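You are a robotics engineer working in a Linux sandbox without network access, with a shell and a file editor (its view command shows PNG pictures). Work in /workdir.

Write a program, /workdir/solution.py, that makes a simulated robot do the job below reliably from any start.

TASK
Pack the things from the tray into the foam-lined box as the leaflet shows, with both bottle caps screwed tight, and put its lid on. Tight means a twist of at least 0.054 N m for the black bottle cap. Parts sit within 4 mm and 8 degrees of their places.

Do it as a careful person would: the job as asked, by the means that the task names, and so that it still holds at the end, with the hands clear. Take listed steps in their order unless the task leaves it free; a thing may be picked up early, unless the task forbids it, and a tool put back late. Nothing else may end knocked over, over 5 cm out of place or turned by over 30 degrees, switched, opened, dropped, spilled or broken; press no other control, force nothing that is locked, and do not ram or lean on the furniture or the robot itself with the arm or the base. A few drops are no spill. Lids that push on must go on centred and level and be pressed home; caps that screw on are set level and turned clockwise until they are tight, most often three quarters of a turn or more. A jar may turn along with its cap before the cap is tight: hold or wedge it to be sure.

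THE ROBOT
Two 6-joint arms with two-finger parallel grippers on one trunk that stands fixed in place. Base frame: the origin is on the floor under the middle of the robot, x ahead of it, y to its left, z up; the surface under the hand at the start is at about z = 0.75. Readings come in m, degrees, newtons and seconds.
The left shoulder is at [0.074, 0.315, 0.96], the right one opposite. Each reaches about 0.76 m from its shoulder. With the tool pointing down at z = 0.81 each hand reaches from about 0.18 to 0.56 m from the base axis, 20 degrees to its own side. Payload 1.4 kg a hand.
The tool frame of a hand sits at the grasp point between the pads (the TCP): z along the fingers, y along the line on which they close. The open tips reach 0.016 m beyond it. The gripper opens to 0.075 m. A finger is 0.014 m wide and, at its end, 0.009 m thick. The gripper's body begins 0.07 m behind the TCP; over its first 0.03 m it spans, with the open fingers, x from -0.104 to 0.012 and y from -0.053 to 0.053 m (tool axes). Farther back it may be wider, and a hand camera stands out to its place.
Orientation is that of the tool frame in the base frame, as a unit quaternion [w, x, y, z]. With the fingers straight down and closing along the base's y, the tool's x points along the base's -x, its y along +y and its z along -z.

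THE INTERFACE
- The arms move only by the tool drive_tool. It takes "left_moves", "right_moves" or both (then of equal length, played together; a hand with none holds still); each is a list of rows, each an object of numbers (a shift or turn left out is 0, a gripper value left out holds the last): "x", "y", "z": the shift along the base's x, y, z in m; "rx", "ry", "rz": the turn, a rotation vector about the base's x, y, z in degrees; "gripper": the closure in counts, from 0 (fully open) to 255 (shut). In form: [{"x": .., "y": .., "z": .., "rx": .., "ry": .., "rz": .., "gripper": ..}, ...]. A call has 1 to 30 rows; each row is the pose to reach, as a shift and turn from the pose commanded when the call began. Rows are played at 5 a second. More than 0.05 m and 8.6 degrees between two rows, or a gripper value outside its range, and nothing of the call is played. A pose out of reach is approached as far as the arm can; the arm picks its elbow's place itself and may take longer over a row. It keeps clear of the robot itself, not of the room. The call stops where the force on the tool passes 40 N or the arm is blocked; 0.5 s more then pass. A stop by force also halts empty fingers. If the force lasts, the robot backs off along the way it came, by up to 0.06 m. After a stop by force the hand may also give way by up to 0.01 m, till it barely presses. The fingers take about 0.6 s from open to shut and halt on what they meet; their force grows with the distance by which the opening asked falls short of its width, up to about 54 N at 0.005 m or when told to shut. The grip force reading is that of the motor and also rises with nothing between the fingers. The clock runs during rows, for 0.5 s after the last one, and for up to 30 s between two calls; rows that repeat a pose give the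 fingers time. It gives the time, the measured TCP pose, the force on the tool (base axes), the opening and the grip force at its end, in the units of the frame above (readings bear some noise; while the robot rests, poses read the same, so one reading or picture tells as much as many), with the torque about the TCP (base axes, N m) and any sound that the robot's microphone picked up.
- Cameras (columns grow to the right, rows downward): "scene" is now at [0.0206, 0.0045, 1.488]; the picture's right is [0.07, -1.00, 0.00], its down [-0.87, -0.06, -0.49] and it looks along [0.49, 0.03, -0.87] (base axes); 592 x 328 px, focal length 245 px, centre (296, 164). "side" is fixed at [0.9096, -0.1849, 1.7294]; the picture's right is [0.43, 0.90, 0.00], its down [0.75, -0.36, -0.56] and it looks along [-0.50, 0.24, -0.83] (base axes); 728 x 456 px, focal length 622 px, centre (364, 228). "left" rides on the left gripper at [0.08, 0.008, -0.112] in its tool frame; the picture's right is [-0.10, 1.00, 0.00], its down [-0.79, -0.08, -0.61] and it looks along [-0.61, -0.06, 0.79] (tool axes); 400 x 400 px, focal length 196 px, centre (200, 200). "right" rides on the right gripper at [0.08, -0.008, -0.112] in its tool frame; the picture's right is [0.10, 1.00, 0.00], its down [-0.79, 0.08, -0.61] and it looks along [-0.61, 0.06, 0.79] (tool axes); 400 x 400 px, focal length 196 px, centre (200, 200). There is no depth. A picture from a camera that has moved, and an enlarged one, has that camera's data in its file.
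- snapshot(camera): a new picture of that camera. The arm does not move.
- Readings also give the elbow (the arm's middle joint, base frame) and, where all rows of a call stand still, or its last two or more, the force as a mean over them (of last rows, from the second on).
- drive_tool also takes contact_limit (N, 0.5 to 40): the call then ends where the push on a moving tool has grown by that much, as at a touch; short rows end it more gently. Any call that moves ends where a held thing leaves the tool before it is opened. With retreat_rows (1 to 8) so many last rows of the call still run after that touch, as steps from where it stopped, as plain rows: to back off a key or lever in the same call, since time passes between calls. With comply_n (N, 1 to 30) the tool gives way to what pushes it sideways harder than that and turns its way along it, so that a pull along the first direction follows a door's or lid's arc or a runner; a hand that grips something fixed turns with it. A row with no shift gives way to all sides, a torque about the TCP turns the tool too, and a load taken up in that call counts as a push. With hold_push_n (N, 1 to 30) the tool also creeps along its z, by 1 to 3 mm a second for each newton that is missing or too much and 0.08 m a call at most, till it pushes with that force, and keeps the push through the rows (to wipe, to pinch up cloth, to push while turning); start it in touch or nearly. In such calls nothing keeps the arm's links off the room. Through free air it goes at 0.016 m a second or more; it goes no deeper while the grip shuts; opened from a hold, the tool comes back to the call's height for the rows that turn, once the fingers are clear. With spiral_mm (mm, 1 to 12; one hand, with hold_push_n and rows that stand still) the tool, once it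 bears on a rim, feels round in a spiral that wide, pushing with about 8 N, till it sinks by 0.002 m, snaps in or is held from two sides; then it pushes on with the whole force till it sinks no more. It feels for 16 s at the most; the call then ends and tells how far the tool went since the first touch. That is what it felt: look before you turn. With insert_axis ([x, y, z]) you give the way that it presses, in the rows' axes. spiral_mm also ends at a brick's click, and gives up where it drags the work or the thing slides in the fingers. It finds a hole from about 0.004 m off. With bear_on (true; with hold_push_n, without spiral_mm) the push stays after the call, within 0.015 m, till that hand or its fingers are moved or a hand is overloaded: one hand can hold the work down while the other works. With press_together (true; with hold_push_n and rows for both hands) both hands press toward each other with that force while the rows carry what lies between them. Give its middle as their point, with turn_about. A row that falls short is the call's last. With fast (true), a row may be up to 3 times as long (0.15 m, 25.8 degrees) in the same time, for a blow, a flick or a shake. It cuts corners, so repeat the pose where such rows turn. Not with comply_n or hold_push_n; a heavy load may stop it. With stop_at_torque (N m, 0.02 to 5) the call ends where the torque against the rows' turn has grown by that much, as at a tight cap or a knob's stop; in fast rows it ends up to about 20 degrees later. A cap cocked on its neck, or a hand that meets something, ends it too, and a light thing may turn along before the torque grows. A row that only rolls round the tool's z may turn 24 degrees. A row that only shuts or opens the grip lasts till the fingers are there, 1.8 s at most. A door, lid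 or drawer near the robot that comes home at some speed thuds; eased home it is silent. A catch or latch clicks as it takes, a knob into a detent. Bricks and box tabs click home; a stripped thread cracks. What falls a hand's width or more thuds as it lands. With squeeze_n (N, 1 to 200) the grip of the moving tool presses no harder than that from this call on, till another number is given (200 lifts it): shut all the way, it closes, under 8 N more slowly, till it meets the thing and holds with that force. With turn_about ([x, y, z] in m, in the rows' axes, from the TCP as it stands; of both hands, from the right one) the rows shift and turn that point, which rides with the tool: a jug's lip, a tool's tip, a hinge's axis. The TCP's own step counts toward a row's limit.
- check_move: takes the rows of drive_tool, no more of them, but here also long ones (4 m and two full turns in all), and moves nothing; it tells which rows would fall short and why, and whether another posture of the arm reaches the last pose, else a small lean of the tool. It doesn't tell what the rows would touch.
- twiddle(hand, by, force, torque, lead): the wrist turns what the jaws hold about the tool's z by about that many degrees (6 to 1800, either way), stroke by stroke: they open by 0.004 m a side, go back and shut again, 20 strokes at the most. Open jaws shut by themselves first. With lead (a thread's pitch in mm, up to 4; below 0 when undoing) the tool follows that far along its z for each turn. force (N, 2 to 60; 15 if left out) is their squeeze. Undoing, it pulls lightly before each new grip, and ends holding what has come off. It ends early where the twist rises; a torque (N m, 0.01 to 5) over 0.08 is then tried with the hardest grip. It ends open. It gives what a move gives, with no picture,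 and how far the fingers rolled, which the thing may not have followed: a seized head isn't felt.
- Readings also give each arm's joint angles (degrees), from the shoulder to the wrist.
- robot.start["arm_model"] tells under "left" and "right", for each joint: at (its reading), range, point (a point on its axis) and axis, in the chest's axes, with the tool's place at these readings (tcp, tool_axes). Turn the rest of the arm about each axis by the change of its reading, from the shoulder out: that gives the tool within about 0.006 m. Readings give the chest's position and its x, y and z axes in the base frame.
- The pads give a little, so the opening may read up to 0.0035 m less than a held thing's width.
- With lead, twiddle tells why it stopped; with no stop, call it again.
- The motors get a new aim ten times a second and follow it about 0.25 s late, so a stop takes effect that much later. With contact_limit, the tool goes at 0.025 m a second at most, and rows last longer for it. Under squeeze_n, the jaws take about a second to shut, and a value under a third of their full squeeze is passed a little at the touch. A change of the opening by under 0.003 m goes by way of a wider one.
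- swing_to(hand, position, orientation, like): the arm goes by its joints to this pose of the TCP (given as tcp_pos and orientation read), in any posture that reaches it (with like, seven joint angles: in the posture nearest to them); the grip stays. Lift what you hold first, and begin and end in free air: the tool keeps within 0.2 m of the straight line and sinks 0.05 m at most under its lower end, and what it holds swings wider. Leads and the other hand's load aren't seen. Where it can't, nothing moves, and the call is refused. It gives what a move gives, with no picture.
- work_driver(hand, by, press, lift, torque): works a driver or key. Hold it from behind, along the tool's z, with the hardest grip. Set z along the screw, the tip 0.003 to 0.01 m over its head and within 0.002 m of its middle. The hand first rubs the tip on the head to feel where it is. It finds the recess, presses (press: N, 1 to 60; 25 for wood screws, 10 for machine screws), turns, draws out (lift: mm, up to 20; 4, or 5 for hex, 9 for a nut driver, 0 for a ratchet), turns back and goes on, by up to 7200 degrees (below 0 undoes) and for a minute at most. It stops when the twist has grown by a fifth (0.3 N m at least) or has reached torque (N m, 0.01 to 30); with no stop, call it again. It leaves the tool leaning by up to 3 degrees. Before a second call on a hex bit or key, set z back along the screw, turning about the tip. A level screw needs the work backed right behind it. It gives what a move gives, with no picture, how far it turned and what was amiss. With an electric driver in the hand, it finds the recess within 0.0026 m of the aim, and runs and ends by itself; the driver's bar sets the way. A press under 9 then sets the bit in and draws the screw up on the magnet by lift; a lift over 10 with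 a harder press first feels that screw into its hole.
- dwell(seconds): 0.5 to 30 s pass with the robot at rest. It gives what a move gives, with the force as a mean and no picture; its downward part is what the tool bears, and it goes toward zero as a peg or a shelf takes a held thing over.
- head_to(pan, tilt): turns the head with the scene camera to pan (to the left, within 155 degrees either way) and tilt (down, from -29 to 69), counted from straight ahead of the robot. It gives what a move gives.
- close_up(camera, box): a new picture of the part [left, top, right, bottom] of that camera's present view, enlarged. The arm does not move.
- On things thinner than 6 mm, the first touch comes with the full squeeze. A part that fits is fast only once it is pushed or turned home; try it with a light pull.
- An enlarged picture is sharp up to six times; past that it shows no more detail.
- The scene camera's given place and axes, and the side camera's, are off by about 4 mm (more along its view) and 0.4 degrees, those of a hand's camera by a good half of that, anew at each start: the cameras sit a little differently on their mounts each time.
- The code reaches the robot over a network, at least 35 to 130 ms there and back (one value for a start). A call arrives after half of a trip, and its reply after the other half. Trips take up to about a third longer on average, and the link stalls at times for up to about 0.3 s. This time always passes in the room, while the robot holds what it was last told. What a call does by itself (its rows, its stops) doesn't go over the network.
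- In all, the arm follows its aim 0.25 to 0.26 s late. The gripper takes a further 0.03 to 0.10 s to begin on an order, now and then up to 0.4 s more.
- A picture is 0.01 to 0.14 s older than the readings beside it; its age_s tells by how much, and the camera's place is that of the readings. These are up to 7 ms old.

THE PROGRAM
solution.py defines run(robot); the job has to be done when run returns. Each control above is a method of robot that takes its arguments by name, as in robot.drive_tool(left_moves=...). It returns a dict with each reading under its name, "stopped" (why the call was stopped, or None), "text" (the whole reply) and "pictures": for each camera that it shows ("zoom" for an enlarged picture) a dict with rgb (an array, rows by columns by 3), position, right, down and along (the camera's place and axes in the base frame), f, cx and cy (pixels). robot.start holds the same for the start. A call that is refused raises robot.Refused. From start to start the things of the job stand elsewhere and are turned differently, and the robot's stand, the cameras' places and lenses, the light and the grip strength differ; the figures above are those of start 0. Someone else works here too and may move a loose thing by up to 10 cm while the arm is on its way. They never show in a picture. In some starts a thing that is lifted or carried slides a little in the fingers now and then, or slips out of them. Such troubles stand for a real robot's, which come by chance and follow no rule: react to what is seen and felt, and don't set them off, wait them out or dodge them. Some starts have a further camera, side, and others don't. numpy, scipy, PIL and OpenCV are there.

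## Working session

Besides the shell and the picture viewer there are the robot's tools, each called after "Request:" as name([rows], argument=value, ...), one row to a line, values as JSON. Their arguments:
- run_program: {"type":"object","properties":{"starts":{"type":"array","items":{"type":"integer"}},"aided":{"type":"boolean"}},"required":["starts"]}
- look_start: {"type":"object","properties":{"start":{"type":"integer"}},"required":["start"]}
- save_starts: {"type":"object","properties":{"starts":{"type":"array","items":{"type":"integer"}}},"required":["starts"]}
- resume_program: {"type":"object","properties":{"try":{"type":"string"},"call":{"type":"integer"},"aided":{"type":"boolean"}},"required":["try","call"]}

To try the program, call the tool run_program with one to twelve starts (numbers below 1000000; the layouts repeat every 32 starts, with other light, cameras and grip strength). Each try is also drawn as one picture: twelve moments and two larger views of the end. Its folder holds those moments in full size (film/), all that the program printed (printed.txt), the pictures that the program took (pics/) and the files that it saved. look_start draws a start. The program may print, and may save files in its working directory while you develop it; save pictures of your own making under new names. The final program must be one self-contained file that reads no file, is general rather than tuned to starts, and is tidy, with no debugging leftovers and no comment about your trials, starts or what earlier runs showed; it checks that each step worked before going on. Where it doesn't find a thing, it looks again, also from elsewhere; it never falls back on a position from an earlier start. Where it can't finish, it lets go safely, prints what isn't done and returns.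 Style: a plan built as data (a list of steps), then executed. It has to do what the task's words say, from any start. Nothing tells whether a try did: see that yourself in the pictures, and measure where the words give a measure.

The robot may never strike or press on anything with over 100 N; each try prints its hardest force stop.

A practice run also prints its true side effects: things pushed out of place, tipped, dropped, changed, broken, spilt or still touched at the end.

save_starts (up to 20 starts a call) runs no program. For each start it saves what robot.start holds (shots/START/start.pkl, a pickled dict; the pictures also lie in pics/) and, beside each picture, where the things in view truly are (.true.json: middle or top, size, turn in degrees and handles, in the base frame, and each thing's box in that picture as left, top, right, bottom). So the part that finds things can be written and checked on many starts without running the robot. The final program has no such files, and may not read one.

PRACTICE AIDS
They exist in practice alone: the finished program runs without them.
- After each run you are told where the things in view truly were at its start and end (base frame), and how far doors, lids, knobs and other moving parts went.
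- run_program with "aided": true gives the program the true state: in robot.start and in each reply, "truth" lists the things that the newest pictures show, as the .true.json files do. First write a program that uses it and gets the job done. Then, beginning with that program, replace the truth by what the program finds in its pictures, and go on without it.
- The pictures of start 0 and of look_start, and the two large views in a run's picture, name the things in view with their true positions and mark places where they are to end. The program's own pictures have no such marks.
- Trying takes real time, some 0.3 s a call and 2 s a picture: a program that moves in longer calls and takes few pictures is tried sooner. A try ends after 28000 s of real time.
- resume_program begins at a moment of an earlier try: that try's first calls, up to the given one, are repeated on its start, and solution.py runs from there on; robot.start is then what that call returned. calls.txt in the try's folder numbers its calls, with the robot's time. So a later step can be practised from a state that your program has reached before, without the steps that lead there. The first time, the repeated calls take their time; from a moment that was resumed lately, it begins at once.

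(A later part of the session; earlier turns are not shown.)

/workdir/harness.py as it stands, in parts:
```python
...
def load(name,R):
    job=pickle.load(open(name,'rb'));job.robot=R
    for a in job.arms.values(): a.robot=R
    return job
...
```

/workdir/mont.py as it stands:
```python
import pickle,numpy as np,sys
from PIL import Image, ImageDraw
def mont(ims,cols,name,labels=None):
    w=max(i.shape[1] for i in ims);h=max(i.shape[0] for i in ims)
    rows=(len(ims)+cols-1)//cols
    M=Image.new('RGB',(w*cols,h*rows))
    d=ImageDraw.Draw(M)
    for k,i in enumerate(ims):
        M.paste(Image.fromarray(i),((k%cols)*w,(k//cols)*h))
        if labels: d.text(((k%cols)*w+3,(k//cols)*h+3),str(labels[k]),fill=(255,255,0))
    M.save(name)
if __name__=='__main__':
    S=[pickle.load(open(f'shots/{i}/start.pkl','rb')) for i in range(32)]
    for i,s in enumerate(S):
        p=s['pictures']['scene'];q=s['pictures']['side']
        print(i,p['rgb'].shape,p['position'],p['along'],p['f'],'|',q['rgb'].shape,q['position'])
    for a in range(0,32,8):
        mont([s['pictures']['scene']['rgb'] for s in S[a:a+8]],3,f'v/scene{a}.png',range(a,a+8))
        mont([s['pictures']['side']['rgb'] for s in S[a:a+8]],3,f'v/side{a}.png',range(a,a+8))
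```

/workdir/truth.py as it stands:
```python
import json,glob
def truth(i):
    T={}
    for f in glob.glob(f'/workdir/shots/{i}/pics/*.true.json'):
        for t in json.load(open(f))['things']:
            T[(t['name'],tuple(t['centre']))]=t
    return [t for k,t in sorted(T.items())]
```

```bash
cd /workdir; cat src/10_geo.py src/20_shape.py src/30_cat.py
```

```text
"""Packs the travel kit as its leaflet shows and closes the box.

The cameras find the box, the tray, the lid and every part by fitting shape models to
edges in the pictures. Each arm is first calibrated against the box. A planner picks
grasps, and resting places where a part has to change hands or be stood up.
Lengths are in metres and angles in radians, unless a name or a comment says otherwise.
"""
import itertools
from collections import Counter
from dataclasses import dataclass
from functools import cache, partial

import cv2
import numpy as np
from scipy.ndimage import maximum_filter
from scipy.spatial import ConvexHull
from scipy.spatial.transform import Rotation

MM = 1e-3
DEG = np.pi / 180
X, Y, Z = 0, 1, 2
TABLE_Z = 0.75


class Trouble(Exception):
    """A step did not work."""


# ---------------------------------------------------------------- poses (4 x 4 matrices)

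def turn(axis, angle):
    """Turn about one axis; an array of angles gives an array of poses."""
    angle = np.asarray(angle, float)
    pose = np.zeros(angle.shape + (4, 4))
    i, j = (axis + 1) % 3, (axis + 2) % 3
    pose[..., axis, axis] = pose[..., 3, 3] = 1
    pose[..., i, i] = pose[..., j, j] = np.cos(angle)
    pose[..., j, i] = np.sin(angle)
    pose[..., i, j] = -np.sin(angle)
    return pose


def shift(x=0.0, y=0.0, z=0.0):
    """Translation; arrays give an array of poses."""
    point = np.stack(np.broadcast_arrays(x, y, z), -1)
    pose = np.tile(np.eye(4), point.shape[:-1] + (1, 1))
    pose[..., :3, 3] = point
    return pose


def to_pose(step):
    """Pose from a rotation vector and a translation."""
    pose = shift(*step[3:])
    pose[:3, :3] = Rotation.from_rotvec(step[:3]).as_matrix()
    return pose


def to_step(pose):
    """Rotation vector and translation of a pose."""
    return np.concatenate([Rotation.from_matrix(pose[..., :3, :3]).as_rotvec(), pose[..., :3, 3]], -1)


def inverse(pose):
    return np.linalg.inv(pose)


def apply(pose, points):
    return np.atleast_2d(points) @ np.swapaxes(pose[..., :3, :3], -1, -2) + pose[..., None, :3, 3]


def standing(x, y, z, yaw):
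    return shift(x, y, z) @ turn(Z, yaw)


def yaw_of(pose):
    return np.arctan2(pose[..., 1, 0], pose[..., 0, 0])


def gap(a, b):
    """Distance and angle between two poses."""
    step = to_step(inverse(a) @ b)
    return np.linalg.norm(step[3:]), np.linalg.norm(step[:3])


def blend(a, b, part):
    """The pose that lies the given part of the way from a to b."""
    return a @ to_pose(to_step(inverse(a) @ b) * part)


def unit(vectors):
    vectors = np.asarray(vectors, float)
    return vectors / np.maximum(np.linalg.norm(vectors, axis=-1, keepdims=True), 1e-12)


def spread(turns_deg, shifts_mm):
    """How unsure a pose is: a matrix whose columns are steps of one standard deviation, in its own axes."""
    return np.diag(np.r_[np.broadcast_to(turns_deg, 3) * DEG, np.broadcast_to(shifts_mm, 3) * MM] + 1e-7)


def lever(pose):
    """Takes small steps from the axes of a pose into the axes in which that pose is given."""
    axes = pose[:3, :3]
    return np.block([[axes, np.zeros((3, 3))], [np.cross(pose[:3, 3], axes.T).T, axes]])


# ---------------------------------------------------------------- kinematics

SHOULDER = {'left': shift(0.06, 0.3, 0.96), 'right': shift(0.06, -0.3, 0.96)}
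POINT_DOWN = turn(Y, np.pi)
JOINT_AXES = (Z, Y, Y, Y, X, Z)
LINKS = (shift(0.02), shift(z=0.264), shift(0.245, 0, 0.06), shift(z=-0.074), shift(),
         shift(-0.044, 0, -0.1663) @ POINT_DOWN)
JOINT_LOW = np.array([-148, -88, -88, -178, -88, -118]) * DEG
JOINT_HIGH = np.array([148, 118, 85, -2, 88, 118]) * DEG


def link_frames(joints):
    """The frame behind each joint and, last, the tool; all in the shoulder's frame."""
    frames, pose = [], np.eye(4)
    for i, (axis, link) in enumerate(zip(JOINT_AXES, LINKS)):
        frames.append(pose @ turn(axis, joints[..., i]))
        pose = frames[-1] @ link
    return frames + [pose]


def forward(joints):
    return link_frames(joints)[-1]


def backward(tool):
    """Joint angles for tool poses in the shoulder's frame; NaN where out of reach."""
    hand = tool @ inverse(LINKS[5])
    wrist = hand[..., :3, 3]
    swing = np.arctan2(wrist[..., 1], wrist[..., 0])
    m = turn(Z, -swing) @ hand
    pitch = np.arctan2(m[..., 0, 2], m[..., 2, 2])
    out = np.hypot(wrist[..., 0], wrist[..., 1]) - 0.02 + 0.074 * np.sin(pitch)
    up = wrist[..., 2] + 0.074 * np.cos(pitch)
    upper, fore = 0.264, np.hypot(0.245, 0.06)
    cosine = (out ** 2 + up ** 2 - upper ** 2 - fore ** 2) / (2 * upper * fore)
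    bend = np.where(abs(cosine) <= 1, np.arccos(np.clip(cosine, -1, 1)), np.nan)
    lift = np.arctan2(out, up) - np.arctan2(fore * np.sin(bend), upper + fore * np.cos(bend))
    elbow = bend - np.arctan2(0.245, 0.06)
    return np.stack([swing, lift, elbow, pitch - lift - elbow, -np.arcsin(np.clip(m[..., 1, 2], -1, 1)),
                     np.arctan2(m[..., 1, 0], m[..., 1, 1])], -1)


def weight_torques(joints):
    """Torque of the arm's own weight about each joint."""
    frames = link_frames(joints)
    at = [frame[..., :3, 3] for frame in frames]
    hand = (frames[6] @ [-0.04, 0, -0.09, 1])[..., :3]
    masses = [(1.3, (at[1] + at[2]) / 2), (1.0, (at[2] + at[3]) / 2), (0.4, (at[3] + at[4]) / 2), (0.35, at[4]),
              (0.6, hand)]
    torques = []
    for i, axis in enumerate(JOINT_AXES):
        lever = sum(mass * (place - at[i]) for mass, place in masses[max(i - 1, 0):])
        torques.append((np.cross(lever, [0, 0, -9.81]) * frames[i][..., :3, axis]).sum(-1))
    return np.stack(torques, -1)


# ---------------------------------------------------------------- shapes (given in mm)

class Solid:
    """A convex body: the hull of some corners, grown by a rounding radius."""

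    def __init__(self, corners, radius=0.0):
        self.corners = np.asarray(corners, float) * MM
        self.radius = radius * MM
        self.hull = ConvexHull(self.corners)
        self.planes = np.unique(self.hull.equations.round(6), axis=0)
        self.middle = (self.corners.min(0) + self.corners.max(0)) / 2
        self.half = np.ptp(self.corners, axis=0) / 2 + self.radius
        self.reach = np.linalg.norm(self.corners - self.middle, axis=1).max() + self.radius

    def edges(self):
        """Each edge as its two ends, the normals of its two faces and the radius."""
        faces, normals = self.hull.simplices, self.hull.equations[:, :3]
        for i, neighbours in enumerate(self.hull.neighbors):
            for j in neighbours[neighbours > i]:
                if normals[i] @ normals[j] < 0.9999:
                    a, b = self.corners[np.intersect1d(faces[i], faces[j])]
                    yield a, b, normals[i], normals[j], self.radius

    def hides(self, points, eye, margin):
        """Which of the sight lines from the points to the eye pass through the body."""
        sight = eye - points
        depth = points @ self.planes[:, :3].T + self.planes[:, 3] - margin - self.radius * (1 if margin > 0 else 0.55)
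        rate = sight @ self.planes[:, :3].T
        crossing = -depth / np.where(abs(rate) < 1e-12, 1e-12, rate)
        enter = np.where(rate <= -1e-12, crossing, 0).max(1)
        leave = np.where(rate > -1e-12, crossing, 1).min(1)
        return np.maximum(enter, 0) < np.minimum(leave, 1)


def block(width, depth, bottom, top, x=0.0, y=0.0, radius=0.0):
    return Solid([(x + i * (width / 2 - radius), y + j * (depth / 2 - radius), z)
                  for i in (-1, 1) for j in (-1, 1) for z in (bottom + radius, top - radius)], radius)


def oblong(width, depth, z, x=0.0, y=0.0):
    return [(x + i * width / 2, y + j * depth / 2, z) for i, j in ((-1, -1), (1, -1), (1, 1), (-1, 1))]


def ring(diameter, z, x=0.0, y=0.0, sides=24):
    return [(x + diameter / 2 * np.cos(a), y + diameter / 2 * np.sin(a), z)
            for a in (np.arange(sides) + 0.5) * 2 * np.pi / sides]


def drum(diameter, bottom, top, radius=0.0):
    return Solid(ring(diameter - 2 * radius, bottom + radius) + ring(diameter - 2 * radius, top - radius), radius)


def outline(corners):
    """The edges of a closed line drawn on a flat face, anticlockwise as seen from outside."""
    corners = np.asarray(corners, float) * MM
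    normal = unit(np.cross(corners[1] - corners[0], corners[2] - corners[1]))
    return [(a, b, normal, normal, 0.0) for a, b in zip(corners, np.roll(corners, -1, 0))]


def labels(width, bottom, top, depth):
    """The outlines of a label on the front face and of one on the back face."""
    return [edge for side in (-1, 1)
            for edge in outline([(-side * x, side * depth / 2, z)
                                 for x, z, _ in oblong(width, top - bottom, 0, y=(top + bottom) / 2)])]


class Shape:
    """The solids of a thing, with points along its marks and, if bare, along the solids' own edges."""

    def __init__(self, solids, marks=(), spacing=2.0, bare=True):
        self.solids = solids
        rows = []
        for a, b, first, second, radius in [*marks, *(edge for solid in solids if bare for edge in solid.edges())]:
            length = np.linalg.norm(b - a)
            count = max(1, int(length / (spacing * MM)))
            for part in (np.arange(count) + 0.5) / count:
                rows.append(np.r_[a + part * (b - a), (b - a) / length, first, second, radius])
        rows = np.array(rows)
        self.points, self.along, self.first, self.second, self.radius = np.split(rows, [3, 6, 9, 12], 1)
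        self.low = np.min([solid.corners.min(0) - solid.radius for solid in solids], 0)
        self.high = np.max([solid.corners.max(0) + solid.radius for solid in solids], 0)
        self.middle = (self.low + self.high) / 2
        self.size = self.high - self.low
        self.corners = np.array(list(itertools.product(*zip(self.low, self.high))))

    def contour(self, eye):
        """The edge points that face an eye (in the shape's frame), and which of them are on the outline."""
        sight = unit(eye - self.points)
        first, second = (self.first * sight).sum(1), (self.second * sight).sum(1)
        rim = (first > 0) != (second > 0)
        bend = (self.first * self.second).sum(1)
        crease = (np.minimum(first, second) > 0.12) & ((bend < 0.7) | (bend > 0.9999))
        outward = self.first + self.second
        across = unit(np.cross(self.along, sight))
        across *= np.sign((across * outward).sum(1))[:, None]
        points = self.points + self.radius * np.where(rim[:, None], across, unit(outward))
        return points, np.flatnonzero(rim | crease), rim


# ---------------------------------------------------------------- the kit

FOAM_TOP, POCKET_FLOOR, BOX_TOP, TRAY_FLOOR, LID_TOP = 30, 10, 90, 4, 28
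POCKETS = {  # middle and size in the box's frame; round ones have no depth
    'left battery': (-77, 61, 105, 25), 'soap': (0, 61, 36, 22), 'right battery': (77, 61, 105, 25),
    'adaptor': (-98, 5, 62, 32), 'heater': (-33, 5, 52, 29), 'charger': (15.5, 5, 29, 29),
    'white reel': (58, 5, 40, 20), 'red reel': (107, 5, 40, 20),
    'plasters': (-105, -55, 42, 20), 'white tube': (-58, -55, 24, 0), 'brown bottle': (-18, -55, 26, 26),
    'teal bottle': (18, -55, 26, 26), 'green tube': (56, -55, 24, 0), 'cotton buds': (90, -55, 20, 28),
    'thread': (119, -55, 22, 22)}


@dataclass(frozen=True)
class Place:
    """Where a part goes in the box's frame, with the heights of its foot as it enters and once it is in."""
    kind: str
    x: float
    y: float
    mouth: float
    floor: float


PLACES = {name: Place(name.removeprefix('left ').removeprefix('right '), *np.array([x, y, FOAM_TOP, POCKET_FLOOR]) * MM)
          for name, (x, y, *_) in POCKETS.items()}
PLACES |= {f'{colour} cap': Place('cap', *np.array([*POCKETS[f'{colour} bottle'][:2], 73, 66]) * MM)
           for colour in ('teal', 'brown')}
PLACES['lid'] = Place('lid', 0, 0, BOX_TOP * MM, 65 * MM)


@cache
def box_shape(filled=(), spacing=4.0):
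    edges = outline(oblong(276, 196, BOX_TOP)) + outline(oblong(270, 190, BOX_TOP))
    for name, (x, y, width, depth) in POCKETS.items():
        edges += outline(oblong(18, 8, FOAM_TOP + 0.3, x, y + (depth or width) / 2 + 7))
        if name not in filled:
            edges += outline(oblong(width, depth, FOAM_TOP, x, y) if depth else ring(width, FOAM_TOP, x, y, 16))
    walls = [block(276, 3, 0, BOX_TOP, y=y) for y in (-96.5, 96.5)]
    walls += [block(3, 196, 0, BOX_TOP, x=x) for x in (-136.5, 136.5)]
    return Shape(walls + [block(270, 190, 0, FOAM_TOP)], edges, spacing, bare=False)


def rounded(width, depth, z, radius):
    return [(x + radius * np.cos(a), y + radius * np.sin(a), z)
            for k, (x, y, _) in enumerate(oblong(width - 2 * radius, depth - 2 * radius, z))
            for a in np.linspace(k - 2, k - 1, 4) * np.pi / 2]


TRAY = Shape([Solid(rounded(337, 297, 0, 14) + rounded(340, 300, 10, 14))], spacing=6)
TRAY_SOLIDS = [block(340, 300, 0, TRAY_FLOOR), *(block(340, 4, 0, 11, y=y) for y in (-148, 148)),
               *(block(4, 300, 0, 11, x=x) for x in (-168, 168))]
LID = Shape([block(285, 205, 0, LID_TOP), block(44, 14, 24, 46, radius=3)], outline(oblong(72, 26, 29)), 4)
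BOX = Shape([block(276, 196, 0, BOX_TOP)])


def bottle():
    return Shape([block(24, 24, 0, 52, radius=3.8), drum(12.9, 51, 63, 0.7)],
                 outline(ring(8.8, 63)) + labels(16.2, 25.3, 45.6, 24))


def plug(width, depth, height, radius, marks=()):
    prongs = [block(1.4, 6.3, height - 1, height + 16, x=x) for x in (-6.4, 6.4)]
    return Shape([block(width, depth, 0, height, radius=radius)] + prongs, marks)


def reel():
    flanges = [block(38, 18, z, z + 5, radius=1.6) for z in (0, 49)]
    plugs = [block(13.6, 8, 52, 60, x=x, radius=1) for x in (-9, 9)]
    return Shape(flanges + [block(35, 15, 0, 54, radius=3)] + plugs)


def tube():
    crimp = [(x * 1.5, y * 0.065, z) for x, y, z in ring(20, 76)]
    return Shape([drum(21.7, 0, 17), Solid(ring(21.7, 17) + crimp)])


def carton(width, depth, height):
    return Shape([block(width, depth, 0, height)])


SLITS = [edge for k in range(4) for edge in labels(28.4, 22.1 + 6.3 * k, 24.2 + 6.3 * k, 27)]
SHAPES = {
    'teal bottle': bottle(), 'brown bottle': bottle(), 'cap': Shape([drum(20.2, 0, 13), drum(20.8, 12.2, 18.2)]),
    'soap': carton(34, 20, 56), 'battery': Shape([block(103, 23, 0, 66, radius=2.3)], labels(66.4, 24.5, 61.2, 23)),
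    'charger': plug(27, 27, 40, 2.6), 'heater': plug(50, 27, 56, 7, SLITS), 'adaptor': plug(60, 30, 46, 2.7),
    'red reel': reel(), 'white reel': reel(), 'green tube': tube(), 'white tube': tube(),
    'thread': carton(20, 20, 46), 'cotton buds': carton(18, 26, 72), 'plasters': carton(40, 18, 50), 'lid': LID}


WIDEST = 0.075


@cache
def hand_solids(opening_mm):
    """The fingers and the body of a hand, in the tool's frame."""
    steps = [(16.3, 4.7, -7, 9), (4.7, -10.5, -31.5, 11), (-10.5, -33, -50, 18.5), (-33, -48, -79, 23)]
    fingers = [block(8 - back, thick, upper, lower, (8 + back) / 2, side * (opening_mm + thick) / 2)
               for lower, upper, back, thick in steps for side in (-1, 1)]
    roots = block(116, opening_mm + 48, -70, -48, x=-46)
    return fingers + [roots, block(116, 108, -105, -68, x=-46), block(70, 70, -200, -105, x=-44),
                      block(100, 40, -138, -108, x=50)]
```

```bash
cd /workdir; sed -n 215,300p runs/025_start96/log.txt | cut -c1-210
```

```text
[421 696s 110c]  hold 0.84 0.92 103 [-0.3 -0.1 0.1 | -0.1 0.2 0.1] [3.6 0.4 -0.6 | 0.5 -1.3 0.6]
[421 696s 110c]  box 0.88 278 [-0.6 0.5 -0.0 | -0.1 0.0 0.0]
[421 696s 110c]  at [4.0 -1.1 11.9 | 0.6 -1.3 0.6]
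[426 701s 110c]  in [-0.4 -0.3 -7.2 | -0.3 0.1 -0.2] [ 1.2  0.1 -2.8]
[430 705s 110c]  box 0.86 382 [0.3 -0.1 -0.5 | -0.1 0.0 0.1]
[430 705s 111c]  seated 0.94 0.54 [-1.2 -0.0 2.5 | -0.2 -0.0 -0.0] [0.0 -0.7 12.5 | -0.6 -1.0 0.3]
[430 705s 112c] battery right battery left final cost 5.8 slant 15 tilt -0 [46.865  0.    70.557] [ 0. -1.  0.]
[433 712s 112c]  sight 0.83 185 [-1.3 -1.4 0.2 | 0.2 0.1 0.0]
[434 712s 112c]  around box 0.86 140
[437 714s 113c]  sight 0.83 185 [-0.1 -1.7 -0.4 | -0.0 -0.0 -0.1]
[438 716s 113c]  down [1.2 -3.1 6.6 | 1.2 -0.1 -0.5] [ 1.7 -0.4 -0.1]
[444 720s 113c]  sight 0.76 142 [-0.1 1.4 0.2 | -0.3 -0.0 0.3]
[445 722s 113c]  grip 0.0226 0.023 [0.1 0.4 0.6 | 0.3 -0.0 0.2] [1.5 0.6 0.7]
[452 728s 113c]  hold 0.7 0.86 84 [0.1 -0.2 0.0 | -0.1 -0.0 -0.3] [-1.9 0.3 -3.9 | 0.1 -0.9 -0.3]
[452 728s 113c]  opening 0.0226
[456 734s 113c]  hold 0.87 0.91 105 [1.2 -0.3 -0.3 | -0.3 -0.4 -0.5] [1.4 -0.3 1.7 | -0.1 -0.8 -0.5]
[456 734s 113c]  box 0.83 525 [-0.7 -0.6 0.7 | -0.1 0.1 0.1]
[461 739s 113c]  hold 0.69 0.93 93 [0.4 -0.4 -0.1 | -0.2 -0.1 -0.2] [-4.7 0.5 3.4 | 0.1 2.9 -0.3]
[461 739s 113c]  box 0.83 296 [0.1 0.3 0.3 | 0.1 0.1 0.1]
[461 739s 113c]  at [-5.9 -0.2 16.0 | 0.3 3.3 0.5]
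[464 742s 113c]  in [-0.8 -0.3 -3.5 | -0.2 0.0 -0.2] [ 1.9 -1.   3.3]
[466 743s 113c]  hold 0.7 0.73 76 [0.0 -0.1 0.0 | -0.1 0.0 0.0] [5.3 -0.9 2.0 | -0.5 -1.5 -0.1]
[466 743s 113c]  box 0.84 235 [-0.4 0.6 -0.0 | 0.0 0.2 -0.0]
[466 743s 113c]  at [1.5 1.4 0.9 | 0.2 -0.5 -0.1]
[474 751s 114c]  in [-1.4 -0.9 -3.4 | -0.3 0.3 0.1] [-1.1  0.5  2.1]
[476 752s 114c]  hold 0.75 0.77 91 [0.2 0.1 -0.5 | -0.0 -0.3 -0.2] [-0.4 -0.3 2.2 | 0.1 1.2 0.4]
[476 752s 114c]  box 0.84 242 [0.5 -0.1 -0.5 | 0.0 -0.0 -0.0]
[476 752s 114c]  at [0.0 -0.7 6.7 | -0.2 -0.4 -0.2]
[480 756s 114c]  in [-5.4 -3.8 -2.2 | -0.5 1.0 0.1] [ 2.1 -0.8  2.4]
[482 757s 114c]  hold 0.74 0.79 78 [-0.2 -0.2 0.2 | -0.1 0.2 0.1] [-8.2 -1.9 7.2 | -0.8 5.0 0.1]
[482 757s 114c]  box 0.85 245 [0.5 0.2 0.3 | 0.1 -0.0 0.0]
[482 757s 114c]  at [-0.8 0.2 5.7 | 0.3 0.5 0.2]
[485 761s 114c]  in [-1.0 -0.4 -3.1 | -0.1 -0.0 -0.0] [0.5 0.9 2.4]
[487 762s 114c]  hold 0.81 0.81 94 [-0.0 0.1 -0.4 | -0.0 -0.1 -0.2] [-0.5 -0.2 1.0 | 0.0 0.7 0.1]
[487 762s 114c]  box 0.85 253 [-0.7 0.2 -0.8 | -0.1 -0.0 -0.1]
[487 762s 114c]  at [0.4 0.0 8.0 | 0.3 -0.5 -0.1]
[497 771s 114c]  in [0.2 -1.3 -3.1 | -0.5 0.2 0.0] [ 0.7 -1.9  4.1]
[499 772s 114c]  hold 0.75 0.77 92 [0.4 0.0 -0.5 | -0.0 -0.4 -0.1] [0.2 -0.3 1.2 | 0.0 0.5 0.3]
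[499 772s 114c]  box 0.84 246 [0.1 -0.8 0.2 | 0.1 0.0 0.0]
[499 772s 114c]  at [1.9 2.2 3.9 | 0.1 -0.4 0.1]
[503 776s 114c]  in [1.1 0.3 -3.1 | 0.2 -0.2 0.0] [ 2.1 -1.   4.4]
[505 778s 115c]  hold 0.68 0.71 84 [0.0 -0.2 -0.0 | -0.1 -0.0 0.1] [6.6 -0.9 -0.8 | -0.9 -3.7 -0.5]
[505 778s 115c]  box 0.84 236 [-0.1 0.0 0.5 | -0.0 0.1 -0.0]
[505 778s 115c]  at [1.6 1.2 -0.3 | 0.3 -0.1 0.2]
[508 781s 115c]  in [0.2 1.5 -4.1 | -0.1 0.1 -0.0] [-3.   1.3  2.7]
[510 782s 115c]  hold 0.78 0.77 82 [-0.0 -0.1 0.0 | -0.0 0.0 0.1] [-0.4 -0.2 0.7 | 0.1 0.5 0.2]
[510 782s 115c]  box 0.85 251 [0.3 0.3 -1.0 | -0.0 -0.0 -0.0]
[510 782s 115c]  at [-0.0 0.2 8.9 | 0.0 0.1 -0.3]
[519 791s 115c]  in [-0.7 -1.1 -2.6 | -0.4 0.4 0.2] [ 1.9 -2.1  4.7]
[520 792s 115c] TROUBLE pack the soap and the batteries Trouble('the battery does not go into its place') insert:1814<deliver:1712<pack:1683<attempt:2020
[520 792s 115c] == pack the soap and the batteries 2
[527 804s 116c] spot 0.83 375 [ 0.37  -0.291  0.755] -88.75148617354404
[527 804s 116c] spot 0.9 590 [0.381 0.026 0.752] -90.23207760370626
[527 804s 116c] follow [0.6 -0.1 0.8 | -0.0 0.5 -0.0] False
[539 823s 117c] tray 0.74 539 [-0.1 0.7 0.6 | 0.0 0.0 0.2]
[539 823s 118c]  replanned True 5.503679003559757
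[542 831s 118c]  hold 0.81 0.88 92 [0.3 -0.3 -0.5 | 0.6 -0.3 0.7] [4.4 0.5 -5.8 | 0.5 -4.5 -0.0]
[542 831s 118c]  box 0.82 505 [-0.7 -0.1 1.2 | -0.1 -0.1 -0.2]
[545 834s 118c]  hold 0.72 0.79 95 [-1.0 -0.5 0.4 | -0.3 0.5 0.1] [-2.5 -0.7 1.3 | -0.4 1.7 0.3]
[545 834s 118c]  box 0.82 273 [0.7 -0.3 0.0 | 0.0 0.0 -0.0]
[545 834s 118c]  at [-0.5 -0.8 11.8 | -0.2 0.3 0.2]
[547 837s 118c]  in [0.4 0.5 -3.7 | 0.1 -0.1 -0.1] [-0.7 -0.4  2.8]
[549 838s 119c]  hold 0.67 0.76 106 [-0.9 -0.7 0.4 | -0.5 0.5 0.1] [-16.2 -1.0 8.4 | -0.7 8.7 -0.4]
[549 838s 119c]  box 0.82 246 [-0.2 0.2 -0.3 | 0.1 0.0 0.0]
[549 838s 119c]  at [-15.1 -1.1 10.7 | 0.0 8.0 -0.5]
[560 848s 119c]  in [-0.1 0.4 -5.0 | -0.2 -0.1 -0.4] [-0.2 -2.1  1.1]
[562 849s 119c]  hold 0.72 0.78 95 [0.5 0.0 -0.5 | -0.1 -0.3 -0.1] [0.4 0.2 -1.6 | -0.0 -1.1 -0.4]
[562 849s 119c]  box 0.38 186 [0.6 3.2 -0.6 | -0.1 0.1 0.4]
[562 849s 119c] TROUBLE pack the soap and the batteries Lost('the box is not where it was') check_box:1410<insert:1804<deliver:1712<pack:1683<attempt:2020
[562 849s 119c] == pack the soap and the batteries 2
[570 862s 119c] spot 0.82 375 [ 0.37  -0.301  0.754] -88.66826190561345
[570 862s 120c] spot 0.89 590 [0.374 0.053 0.751] -89.06375587158772
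[570 862s 120c] follow [-26.2 -7.7 -0.0 | -0.0 0.4 1.4] True
[570 862s 121c]  replanned True 2.6792674914512187
[574 872s 121c]  hold 0.75 0.9 90 [0.3 -1.2 -0.6 | 1.0 -0.2 1.6] [15.4 1.1 -8.5 | 0.2 -7.5 -0.1]
[574 872s 121c]  box 0.83 498 [0.3 -0.3 1.4 | -0.2 0.1 -0.3]
[578 875s 121c]  hold 0.59 0.91 109 [0.4 -1.7 -0.5 | 0.1 -0.3 0.8] [-7.2 -2.5 0.6 | -0.4 1.5 0.7]
[578 875s 121c]  box 0.84 286 [0.6 0.1 -0.9 | 0.0 0.1 0.0]
[578 875s 121c]  at [-7.4 -1.4 13.5 | -0.4 1.4 0.9]
[586 883s 122c]  in [-2.2 -0.6 -8.7 | -0.5 0.4 -0.1] [ 0.2 -1.7 -2.6]
[591 888s 122c]  box 0.81 376 [-0.5 0.0 -0.4 | 0.2 0.1 -0.0]
[591 888s 122c]  seated 0.76 0.68 [-0.2 0.2 2.4 | 0.2 -1.5 -0.2] [-2.4 -0.5 9.7 | -0.7 0.7 -0.5]
[591 888s 122c] saved 8
[591 888s 122c] == pack the plugs 1
[591 888s 123c] charger charger left final cost 2.6 slant 0 tilt 0 [ 0.  0. 39.] [ 0. -1.  0.]
[593 891s 123c]  sight 0.62 126 [-0.4 0.2 -0.8 | 0.2 0.1 -1.1]
```

```bash
cd /workdir; grep -n -E "spot|follow|TROUBLE|cal |== " runs/025_start97/log.txt | cut -c1-200 | head -90; grep -n -A8 "lid lid" runs/025_start97/log.txt | head -30 | cut -c1-200; ls runs/025_start97
```

```text
1:[0 0s 1c] == find the box, the tray and the lid 1
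2:[3 6s 2c] spot 0.61 528 [ 0.32  -0.061  0.749] -84.28123833232581
3:[3 6s 2c] spot 0.84 255 [0.446 0.264 0.751] -0.3310749162392406
4:[3 6s 2c] spot 0.52 458 [ 0.367 -0.403  0.753] -84.81031667744601
6:[3 6s 2c] == calibrate the right arm 1
7:[23 38s 8c] cal right [22.2  0.3  0.3  0.2  0.5  0.4  0.4  0.4  0.7  0.6]
8:[25 42s 9c] spot 0.52 458 [ 0.367 -0.403  0.753] -84.82384535681842
9:[25 42s 9c] spot 0.6 550 [ 0.38  -0.057  0.754] -83.99718156093769
10:[25 42s 9c] follow [1.7 59.8 0.0 | 0.0 0.0 0.3] True
11:[25 42s 9c] TROUBLE calibrate the right arm Lost('the box was moved') calibrate:1434<attempt:2020
12:[25 42s 9c] == calibrate the right arm 2
13:[26 42s 9c] spot 0.52 458 [ 0.367 -0.403  0.753] -84.81489590325688
14:[26 42s 10c] spot 0.61 528 [ 0.318 -0.062  0.75 ] -86.50091499668784
15:[26 42s 10c] follow [-1.7 -62.2 0.0 | 0.0 0.0 -2.5] True
16:[46 75s 15c] cal right [0.5 0.4 0.9 0.5 0.4 0.6 0.4 0.5 0.8]
17:[48 79s 16c] spot 0.52 458 [ 0.367 -0.403  0.753] -84.80940319340124
18:[48 79s 16c] spot 0.61 528 [ 0.32  -0.061  0.749] -84.23400174122479
19:[48 79s 16c] follow [-0.4 2.0 0.0 | 0.0 0.0 2.3] True
20:[48 79s 16c] TROUBLE calibrate the right arm Lost('the box was moved') calibrate:1434<attempt:2020
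21:[48 79s 16c] == calibrate the right arm 2
22:[49 79s 16c] spot 0.52 458 [ 0.367 -0.403  0.753] -84.78355993260965
23:[49 79s 17c] spot 0.61 528 [ 0.32  -0.061  0.749] -84.2185794081021
24:[49 79s 17c] follow [0.0 0.1 0.0 | 0.0 0.0 0.0] False
25:[69 111s 23c] cal right [23.4  0.7  0.3  0.3  0.4  0.5  1.   0.4  0.8  0.4]
26:[71 115s 23c] spot 0.53 458 [ 0.367 -0.403  0.753] -84.7908905352226
27:[71 115s 23c] spot 0.61 528 [ 0.32  -0.061  0.749] -84.24434428721916
28:[71 115s 23c] follow [0.0 0.1 0.0 | 0.0 0.0 -0.0] False
30:[71 115s 23c] == calibrate the left arm 1
31:[91 147s 29c] cal left [1.3 0.4 0.4 0.6 0.3 0.3 0.4 0.4 0.5 0.5]
32:[93 152s 29c] spot 0.52 458 [ 0.367 -0.403  0.753] -84.8024447174158
33:[93 152s 29c] spot 0.61 528 [ 0.32  -0.061  0.749] -84.22755206617735
34:[93 152s 29c] follow [0.1 0.3 0.0 | 0.0 0.0 0.0] False
36:[93 152s 29c] == find the parts 1
58:[117 199s 44c] == pack the bottles 1
94:[181 277s 49c] == screw on the teal bottle's cap 1
129:[254 396s 57c] == screw on the brown bottle's cap 1
161:[328 508s 61c] == pack the soap and the batteries 1
218:[420 618s 71c] == pack the plugs 1
271:[504 711s 79c] == pack the reels 1
307:[565 780s 84c] == pack the tubes 1
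343:[614 841s 89c] == pack the cartons 1
409:[710 959s 99c] == check the box and put the lid on 1
430:[721 986s 101c] TROUBLE check the box and put the lid on Lost('the lid is not where it was') sight:1541<reach_round:1740<pick:1753<pack:1682<close:1970
431:[721 986s 101c] == check the box and put the lid on 2
432:[723 991s 102c] spot 0.52 458 [ 0.367 -0.403  0.753] -84.79697583677137
433:[723 991s 102c] spot 0.67 360 [ 0.321 -0.064  0.75 ] -87.32622484731588
434:[723 991s 102c] follow [1.6 0.6 0.1 | 0.1 0.0 -2.9] True
455:[733 1011s 103c] TROUBLE check the box and put the lid on Lost('the lid is not where it was') sight:1541<reach_round:1740<pick:1753<pack:1682<close:1970
456:[733 1011s 103c] == check the box and put the lid on 2
457:[735 1016s 104c] spot 0.52 458 [ 0.367 -0.403  0.753] -84.80047969367803
458:[735 1016s 104c] spot 0.66 360 [ 0.321 -0.062  0.75 ] -87.187977397569
459:[735 1016s 104c] follow [0.1 0.9 0.1 | 0.1 0.0 -2.7] True
480:[745 1038s 106c] TROUBLE check the box and put the lid on Lost('the lid is not where it was') sight:1541<reach_round:1740<pick:1753<pack:1682<close:1970
481:[745 1038s 106c] == check the box and put the lid on 2
482:[747 1043s 107c] spot 0.52 458 [ 0.367 -0.403  0.753] -84.8167795575564
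483:[747 1043s 107c] spot 0.67 360 [ 0.321 -0.063  0.75 ] -87.57961371841155
484:[747 1043s 107c] follow [1.5 0.6 -0.0 | 0.0 0.1 -3.0] True
505:[757 1064s 109c] TROUBLE check the box and put the lid on Lost('the lid is not where it was') sight:1541<reach_round:1740<pick:1753<pack:1682<close:1970
506:[757 1064s 109c] == check the box and put the lid on 2
507:[759 1069s 109c] spot 0.52 458 [ 0.367 -0.403  0.753] -84.81248502450643
508:[759 1069s 109c] spot 0.67 360 [ 0.321 -0.063  0.75 ] -87.37034657454909
509:[759 1069s 109c] follow [1.6 0.6 0.2 | -0.0 0.0 -3.0] True
530:[769 1090s 111c] TROUBLE check the box and put the lid on Lost('the lid is not where it was') sight:1541<reach_round:1740<pick:1753<pack:1682<close:1970
531:[769 1090s 111c] == check the box and put the lid on 2
532:[771 1096s 112c] spot 0.53 458 [ 0.367 -0.403  0.753] -84.80703319434105
533:[771 1096s 112c] spot 0.67 360 [ 0.321 -0.063  0.75 ] -87.4181196478325
534:[771 1096s 112c] follow [1.3 0.8 0.0 | 0.2 0.1 -3.0] True
555:[781 1116s 113c] TROUBLE check the box and put the lid on Lost('the lid is not where it was') sight:1541<reach_round:1740<pick:1753<pack:1682<close:1970
556:[781 1116s 113c] == check the box and put the lid on 2
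557:[783 1122s 114c] spot 0.52 458 [ 0.367 -0.403  0.753] -84.80755037865421
558:[783 1122s 114c] spot 0.66 360 [ 0.321 -0.063  0.75 ] -87.60261269296807
559:[783 1122s 114c] follow [1.6 0.6 0.1 | 0.0 0.1 -3.1] True
580:[793 1142s 115c] TROUBLE check the box and put the lid on Lost('the lid is not where it was') sight:1541<reach_round:1740<pick:1753<pack:1682<close:1970
581:[793 1142s 115c] == let go 1
582:[793 1142s 115c] == let go 1
583:[793 1142s 115c] == let go 1
428:[719 981s 101c] lid lid right final cost 2.0 slant 0 tilt 0 [ 0.  0. 48.] [ 0. -1.  0.]
429-[721 986s 101c]  sight 0.18 202 [-4.3 -4.3 0.1 | -0.0 0.0 -1.1]
430-[721 986s 101c] TROUBLE check the box and put the lid on Lost('the lid is not where it was') sight:1541<reach_round:1740<pick:1753<pack:1682<close:1970
431-[721 986s 101c] == check the box and put the lid on 2
432-[723 991s 102c] spot 0.52 458 [ 0.367 -0.403  0.753] -84.79697583677137
433-[723 991s 102c] spot 0.67 360 [ 0.321 -0.064  0.75 ] -87.32622484731588
434-[723 991s 102c] follow [1.6 0.6 0.1 | 0.1 0.0 -2.9] True
435-[731 1007s 102c]  box 0.89 1832 [-1.4 -0.6 -0.1 | -0.1 -0.0 2.8]
436-[731 1007s 102c]  inspect left battery 0.87 454 [-0.4 -0.3 0.6 | -0.2 -0.1 -1.0]
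--
453:[731 1007s 103c] lid lid right final cost 2.0 slant 0 tilt 0 [ 0.  0. 48.] [ 0. -1.  0.]
454-[733 1011s 103c]  sight 0.18 200 [-4.8 -0.0 0.3 | -0.0 0.0 2.5]
455-[733 1011s 103c] TROUBLE check the box and put the lid on Lost('the lid is not where it was') sight:1541<reach_round:1740<pick:1753<pack:1682<close:1970
456-[733 1011s 103c] == check the box and put the lid on 2
457-[735 1016s 104c] spot 0.52 458 [ 0.367 -0.403  0.753] -84.80047969367803
458-[735 1016s 104c] spot 0.66 360 [ 0.321 -0.062  0.75 ] -87.187977397569
459-[735 1016s 104c] follow [0.1 0.9 0.1 | 0.1 0.0 -2.7] True
460-[743 1033s 105c]  box 0.89 1813 [-0.5 -0.8 0.0 | -0.0 -0.1 2.6]
461-[743 1033s 105c]  inspect left battery 0.88 462 [0.2 0.3 0.2 | 0.2 -0.1 -0.5]
--
478:[743 1033s 106c] lid lid right final cost 2.0 slant 0 tilt 0 [ 0.  0. 48.] [ 0. -1.  0.]
479-[745 1038s 106c]  sight 0.19 201 [-4.8 -7.8 0.1 | -0.0 0.1 -0.5]
480-[745 1038s 106c] TROUBLE check the box and put the lid on Lost('the lid is not where it was') sight:1541<reach_round:1740<pick:1753<pack:1682<close:1970
481-[745 1038s 106c] == check the box and put the lid on 2
482-[747 1043s 107c] spot 0.52 458 [ 0.367 -0.403  0.753] -84.8167795575564
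483-[747 1043s 107c] spot 0.67 360 [ 0.321 -0.063  0.75 ] -87.57961371841155
484-[747 1043s 107c] follow [1.5 0.6 -0.0 | 0.0 0.1 -3.0] True
485-[755 1060s 108c]  box 0.92 1818 [-1.5 -1.0 -0.2 | 0.0 -0.0 3.2]
486-[755 1060s 108c]  inspect left battery 0.91 457 [-1.3 0.8 -0.9 | -0.5 0.3 -0.1]
--
calls.txt
film
film.png
fits.pkl
job1.pkl
job10.pkl
job11.pkl
job12.pkl
job2.pkl
job3.pkl
job4.pkl
job5.pkl
job6.pkl
job7.pkl
job8.pkl
job9.pkl
log.txt
pics
printed.txt
rec.pkl
solution.py
views.pkl
```

```bash
cd /workdir; ls runs/025_start97/pics | head; cat dev.py | head -60; cat sf.py; cat t17.py
```

```text
000_left.json
000_left.png
000_right.json
000_right.png
000_scene.json
000_scene.png
000_side.json
000_side.png
004_scene.json
004_scene.png
import os;os.environ["OPENBLAS_NUM_THREADS"]="1"
import sys,pickle,time,json
sys.path.insert(0,'/workdir')
from kit import *
from mont import mont
from truth import truth
np.set_printoptions(precision=3,suppress=True,linewidth=200)
def draw(view,things,scale=2,blockers=(),img=None,col=(255,255,0)):
    im=cv2.resize(view.rgb,None,fx=scale,fy=scale,interpolation=cv2.INTER_CUBIC) if img is None else img
    for sh,po in things:
        p,a,rim=visible_edges(sh,po,view,blockers)
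        for u,r in zip(view.project(apply(po,p)) if len(p) else [],rim):
            x,y=(u+.5)*scale
            im[int(y),int(x)]=col if r>.5 else (255,0,255)
    return im
def desc(p): return np.r_[p[:3,3]*1000,yaw_of(p)/DEG,np.arccos(min(1,p[2,2]))/DEG].round(1)
def rectv(v,o,ex,ey,w,h,res,grid=None):
    i,j=np.meshgrid(np.arange(w)-w/2+.5,np.arange(h)-h/2+.5)
    P=np.array(o)+i[...,None]*res*np.array(ex)+j[...,None]*res*np.array(ey)
    uv=v.project(P).astype(np.float32);im=cv2.remap(v.rgb,uv[...,0],uv[...,1],cv2.INTER_CUBIC)
    if grid:
        g=grid/res
        for a in np.arange(-int(w/2/g),int(w/2/g)+1):
            for b in np.arange(-int(h/2/g),int(h/2/g)+1):
                x,y=int(w/2+a*g),int(h/2+b*g)
                im[max(y-1,0):y+1,max(x-1,0):x+1]=(255,0,0) if a==0 or b==0 else (0,255,255)
    return im
def tri(obs):
    A=0;b=0;R=[]
    for v,u in obs:
        d=v.pose[:3,:3]@unit(np.r_[(np.array(u)-v.centre)/v.focal,1]);P=np.eye(3)-np.outer(d,d);A=A+P;b=b+P@v.pose[:3,3];R.append((P,v.pose[:3,3]))
    x=np.linalg.solve(A,b);return x,[round(np.linalg.norm(P@(x-c))*1e3,1) for P,c in R]
def shapefit(make,x0,views,sig,blockers=(),widths=(4,3,2,1.5,1,1,.7,.7),rimonly=False):
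    x=np.array(x0,float);sig=np.array(sig,float)
    for w in widths:
        sh,po=make(x);per=[make(x+1e-3*e) for e in np.eye(len(x))];J=[];r=[];W=[]
        for v in views:
            eye=(inverse(po)@v.pose)[:3,3];P,idx,rim=sh.contour(eye);idx=idx[v.sees(apply(po,P[idx]),blockers)]
            if rimonly: idx=idx[rim[idx]]
            if len(idx): idx=idx[~hidden(P[idx],eye,sh.solids,-.3*MM)]
            if len(idx)<3: continue
            px,n,_=edge_geometry(P[idx],sh.along[idx],po,v)
            sc=v.focal/np.linalg.norm(eye)/1000;wp=max(.6,w*sc*.4)
            _,o,s=match_edges(P[idx],sh.along[idx],rim[idx],po,v,wp)[:3]
            cols=[]
            for s2,p2 in per:
                Q=s2.contour((inverse(p2)@v.pose)[:3,3])[0]
                j=np.argmin(((P[idx][:,None]-Q[None])**2).sum(2)+1e-6*(1-abs(sh.along[idx]@s2.along.T)),1)
                cols.append(np.clip(((v.project(apply(p2,Q[j]))-px)*n).sum(1)/1e-3/wp,-200,200))
            J.append(np.array(cols).T);r.append(o);W.append(s)
        J,r,W=map(np.concatenate,(J,r,W));d=0*x
        for _ in range(3):
            ww=W/(1+(r-J@d)**2)**2;H=J.T*ww@J+np.diag(sig**-2);d=np.linalg.solve(H,J.T*ww@r-(x-x0)/sig**2)
        x=x+d
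    return x,np.sqrt(np.diag(inverse(H))),ww.mean()
def loadall(f):
    out=[]
    with open(f,'rb') as h:
        while True:
            try: out.append(pickle.load(h))
"""sf.py run n0 n1 [size]: the program's pictures with their fits drawn in"""
from dev import *
run=sys.argv[1];run=[d for d in sorted(os.listdir('runs')) if d.startswith(run)][0]
ns=set()
for a in sys.argv[2].split(','):
    a=list(map(int,a.split('-')));ns|=set(range(a[0],a[-1]+1))
size=int(sys.argv[3]) if len(sys.argv)>3 else 400
F=loadall(f'runs/{run}/fits.pkl');ims=[];lab=[];B=box_shape()
for v in views(run,ns=ns):
    k=size/v.rgb.shape[1];im=cv2.resize(v.rgb,(size,size),interpolation=cv2.INTER_AREA if k<1 else cv2.INTER_CUBIC)
    for n,kind,pose in F:
        if n==v.n:
            sh=B if kind=='box' else SHAPES[kind];p,a,w=visible_edges(sh,pose,v)
            for u in (v.project(apply(pose,p)) if len(p) else []):
                x,y=((u+.5)*k).astype(int);im[y:y+1+(size>450),x:x+1+(size>450)]=(0,255,255) if kind=='box' else (255,255,0)
    ims.append(im);lab.append(f'{v.n} {v.tag}')
mont(ims,min(len(ims),1600//size),'v/a.png',lab)
from dev import *
from harness import truthparts
def mkjob(i):
    s=pickle.load(open(f'shots/{i}/start.pkl','rb'));job=Job(Fake(s));job.park=lambda *a:None;job.find_furniture();T=truth(i);b=[t for t in T if 'box' in t['name']][0]
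    job.box=standing(*b['centre'][:2],.75,b['yaw']*DEG);job.parts=[job.lid]+truthparts(T);return job
if __name__=='__main__':
  for i in map(int,sys.argv[1:]):
    job=mkjob(i);job.parts=[job.lid];leg=job.plan(job.lid,'lid')
    o=''
    if leg: 
        t=job.lid.pose@leg.grasp;e=leg.end@leg.grasp
        o='%s final %s cost %.1f slant %.0f lee %.0f %.0f turn %.0f w %.3f'%(leg.arm.side,leg.final,leg.cost,np.arccos(-t[2,2].clip(-1,1))/DEG,leg.arm.model.leeway(t)/DEG,leg.arm.model.leeway(e)/DEG,yaw_of(inverse(job.lid.pose)@leg.end)/DEG,leg.width)
    print(i,desc(job.box)[[0,1,3]],desc(job.lid.pose)[[0,1,3]],o,flush=True)
```

```bash
cd /workdir; sed -n 60,100p dev.py; cat truth.py | head -20; cat > t44.py <<'E'
from dev import *
from PIL import Image
d='runs/025_start97/pics/'
def pic(n):
    j=json.load(open(d+n+'.json'));print(j);j['rgb']=np.array(Image.open(d+n+'.png').convert('RGB'));return j
p=pic('004_scene')
E
python t44.py
```

```text
            try: out.append(pickle.load(h))
            except EOFError: return out
import glob
from PIL import Image
def views(run,tags=None,side=None,ns=None):
    want=ns
    rec=loadall(f'/workdir/runs/{run}/rec.pkl');files=sorted((f for f in glob.glob(f'/workdir/runs/{run}/pics/*.png') if '/000_' not in f),key=lambda f:int(os.path.basename(f).split('_')[0]))
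    ns=[n for n,name,k,r in rec[1:] for c in (r.get('pictures') or {})];F=dict(zip(ns[::-1],files[::-1]));out=[]
    for d in loadall(f'/workdir/runs/{run}/views.pkl'):
        if (tags is None or d['tag'] in tags) and side in (None,d['side']) and (want is None or d['n'] in want):
            v=View(dict(rgb=np.array(Image.open(F.get(d['n']) or F[d['n']-1]).convert('RGB')),f=d['f'],cx=d['c'][0]+.5,cy=d['c'][1]+.5),d['pose'],[(d['tool'],hand_solids(round(d['opening']/MM))[:10])])
            v.d=d;v.tag=d['tag'];v.n=d['n'];out.append(v)
    return out
KIND={'brown bath':'brown bottle','teal mouth':'teal bottle','blue trave':'battery','pink soap ':'soap','black trav':'adaptor','white mat ':'heater','orange cub':'charger','white cabl':'white reel','red cable ':'red reel','white show':'white tube','green hand':'green tube','yellow pla':'plasters','purple cot':'cotton buds','beige thre':'thread'}
def truthposes(T):
    out=[]
    for t in T:
        k=KIND.get(t['name'][:10])
        if k is None: continue
        if t['tilt']>45: out.append((k,standing(*t['centre'][:2],t['foot_top_z'][0],t['yaw']*DEG)@postures(SHAPES[k])[1]))
        else: out.append((k,standing(*t['centre'][:2],t['foot_top_z'][0],t['yaw']*DEG)))
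    return out
class Fake:
    def __init__(s,start): s.start=start
    def snapshot(s,camera): return s.start
import json,glob
def truth(i):
    T={}
    for f in glob.glob(f'/workdir/shots/{i}/pics/*.true.json'):
        for t in json.load(open(f))['things']:
            T[(t['name'],tuple(t['centre']))]=t
    return [t for k,t in sorted(T.items())]
{'position': [1.2587, 0.0288, 1.4402], 'right': [-0.0431, 0.9991, 0.0], 'down': [0.5414, 0.0233, -0.8404], 'along': [-0.8397, -0.0362, -0.5419], 'f': 449.0, 'cx': 296.0, 'cy': 164.0, 'age_s': 0.092}
```

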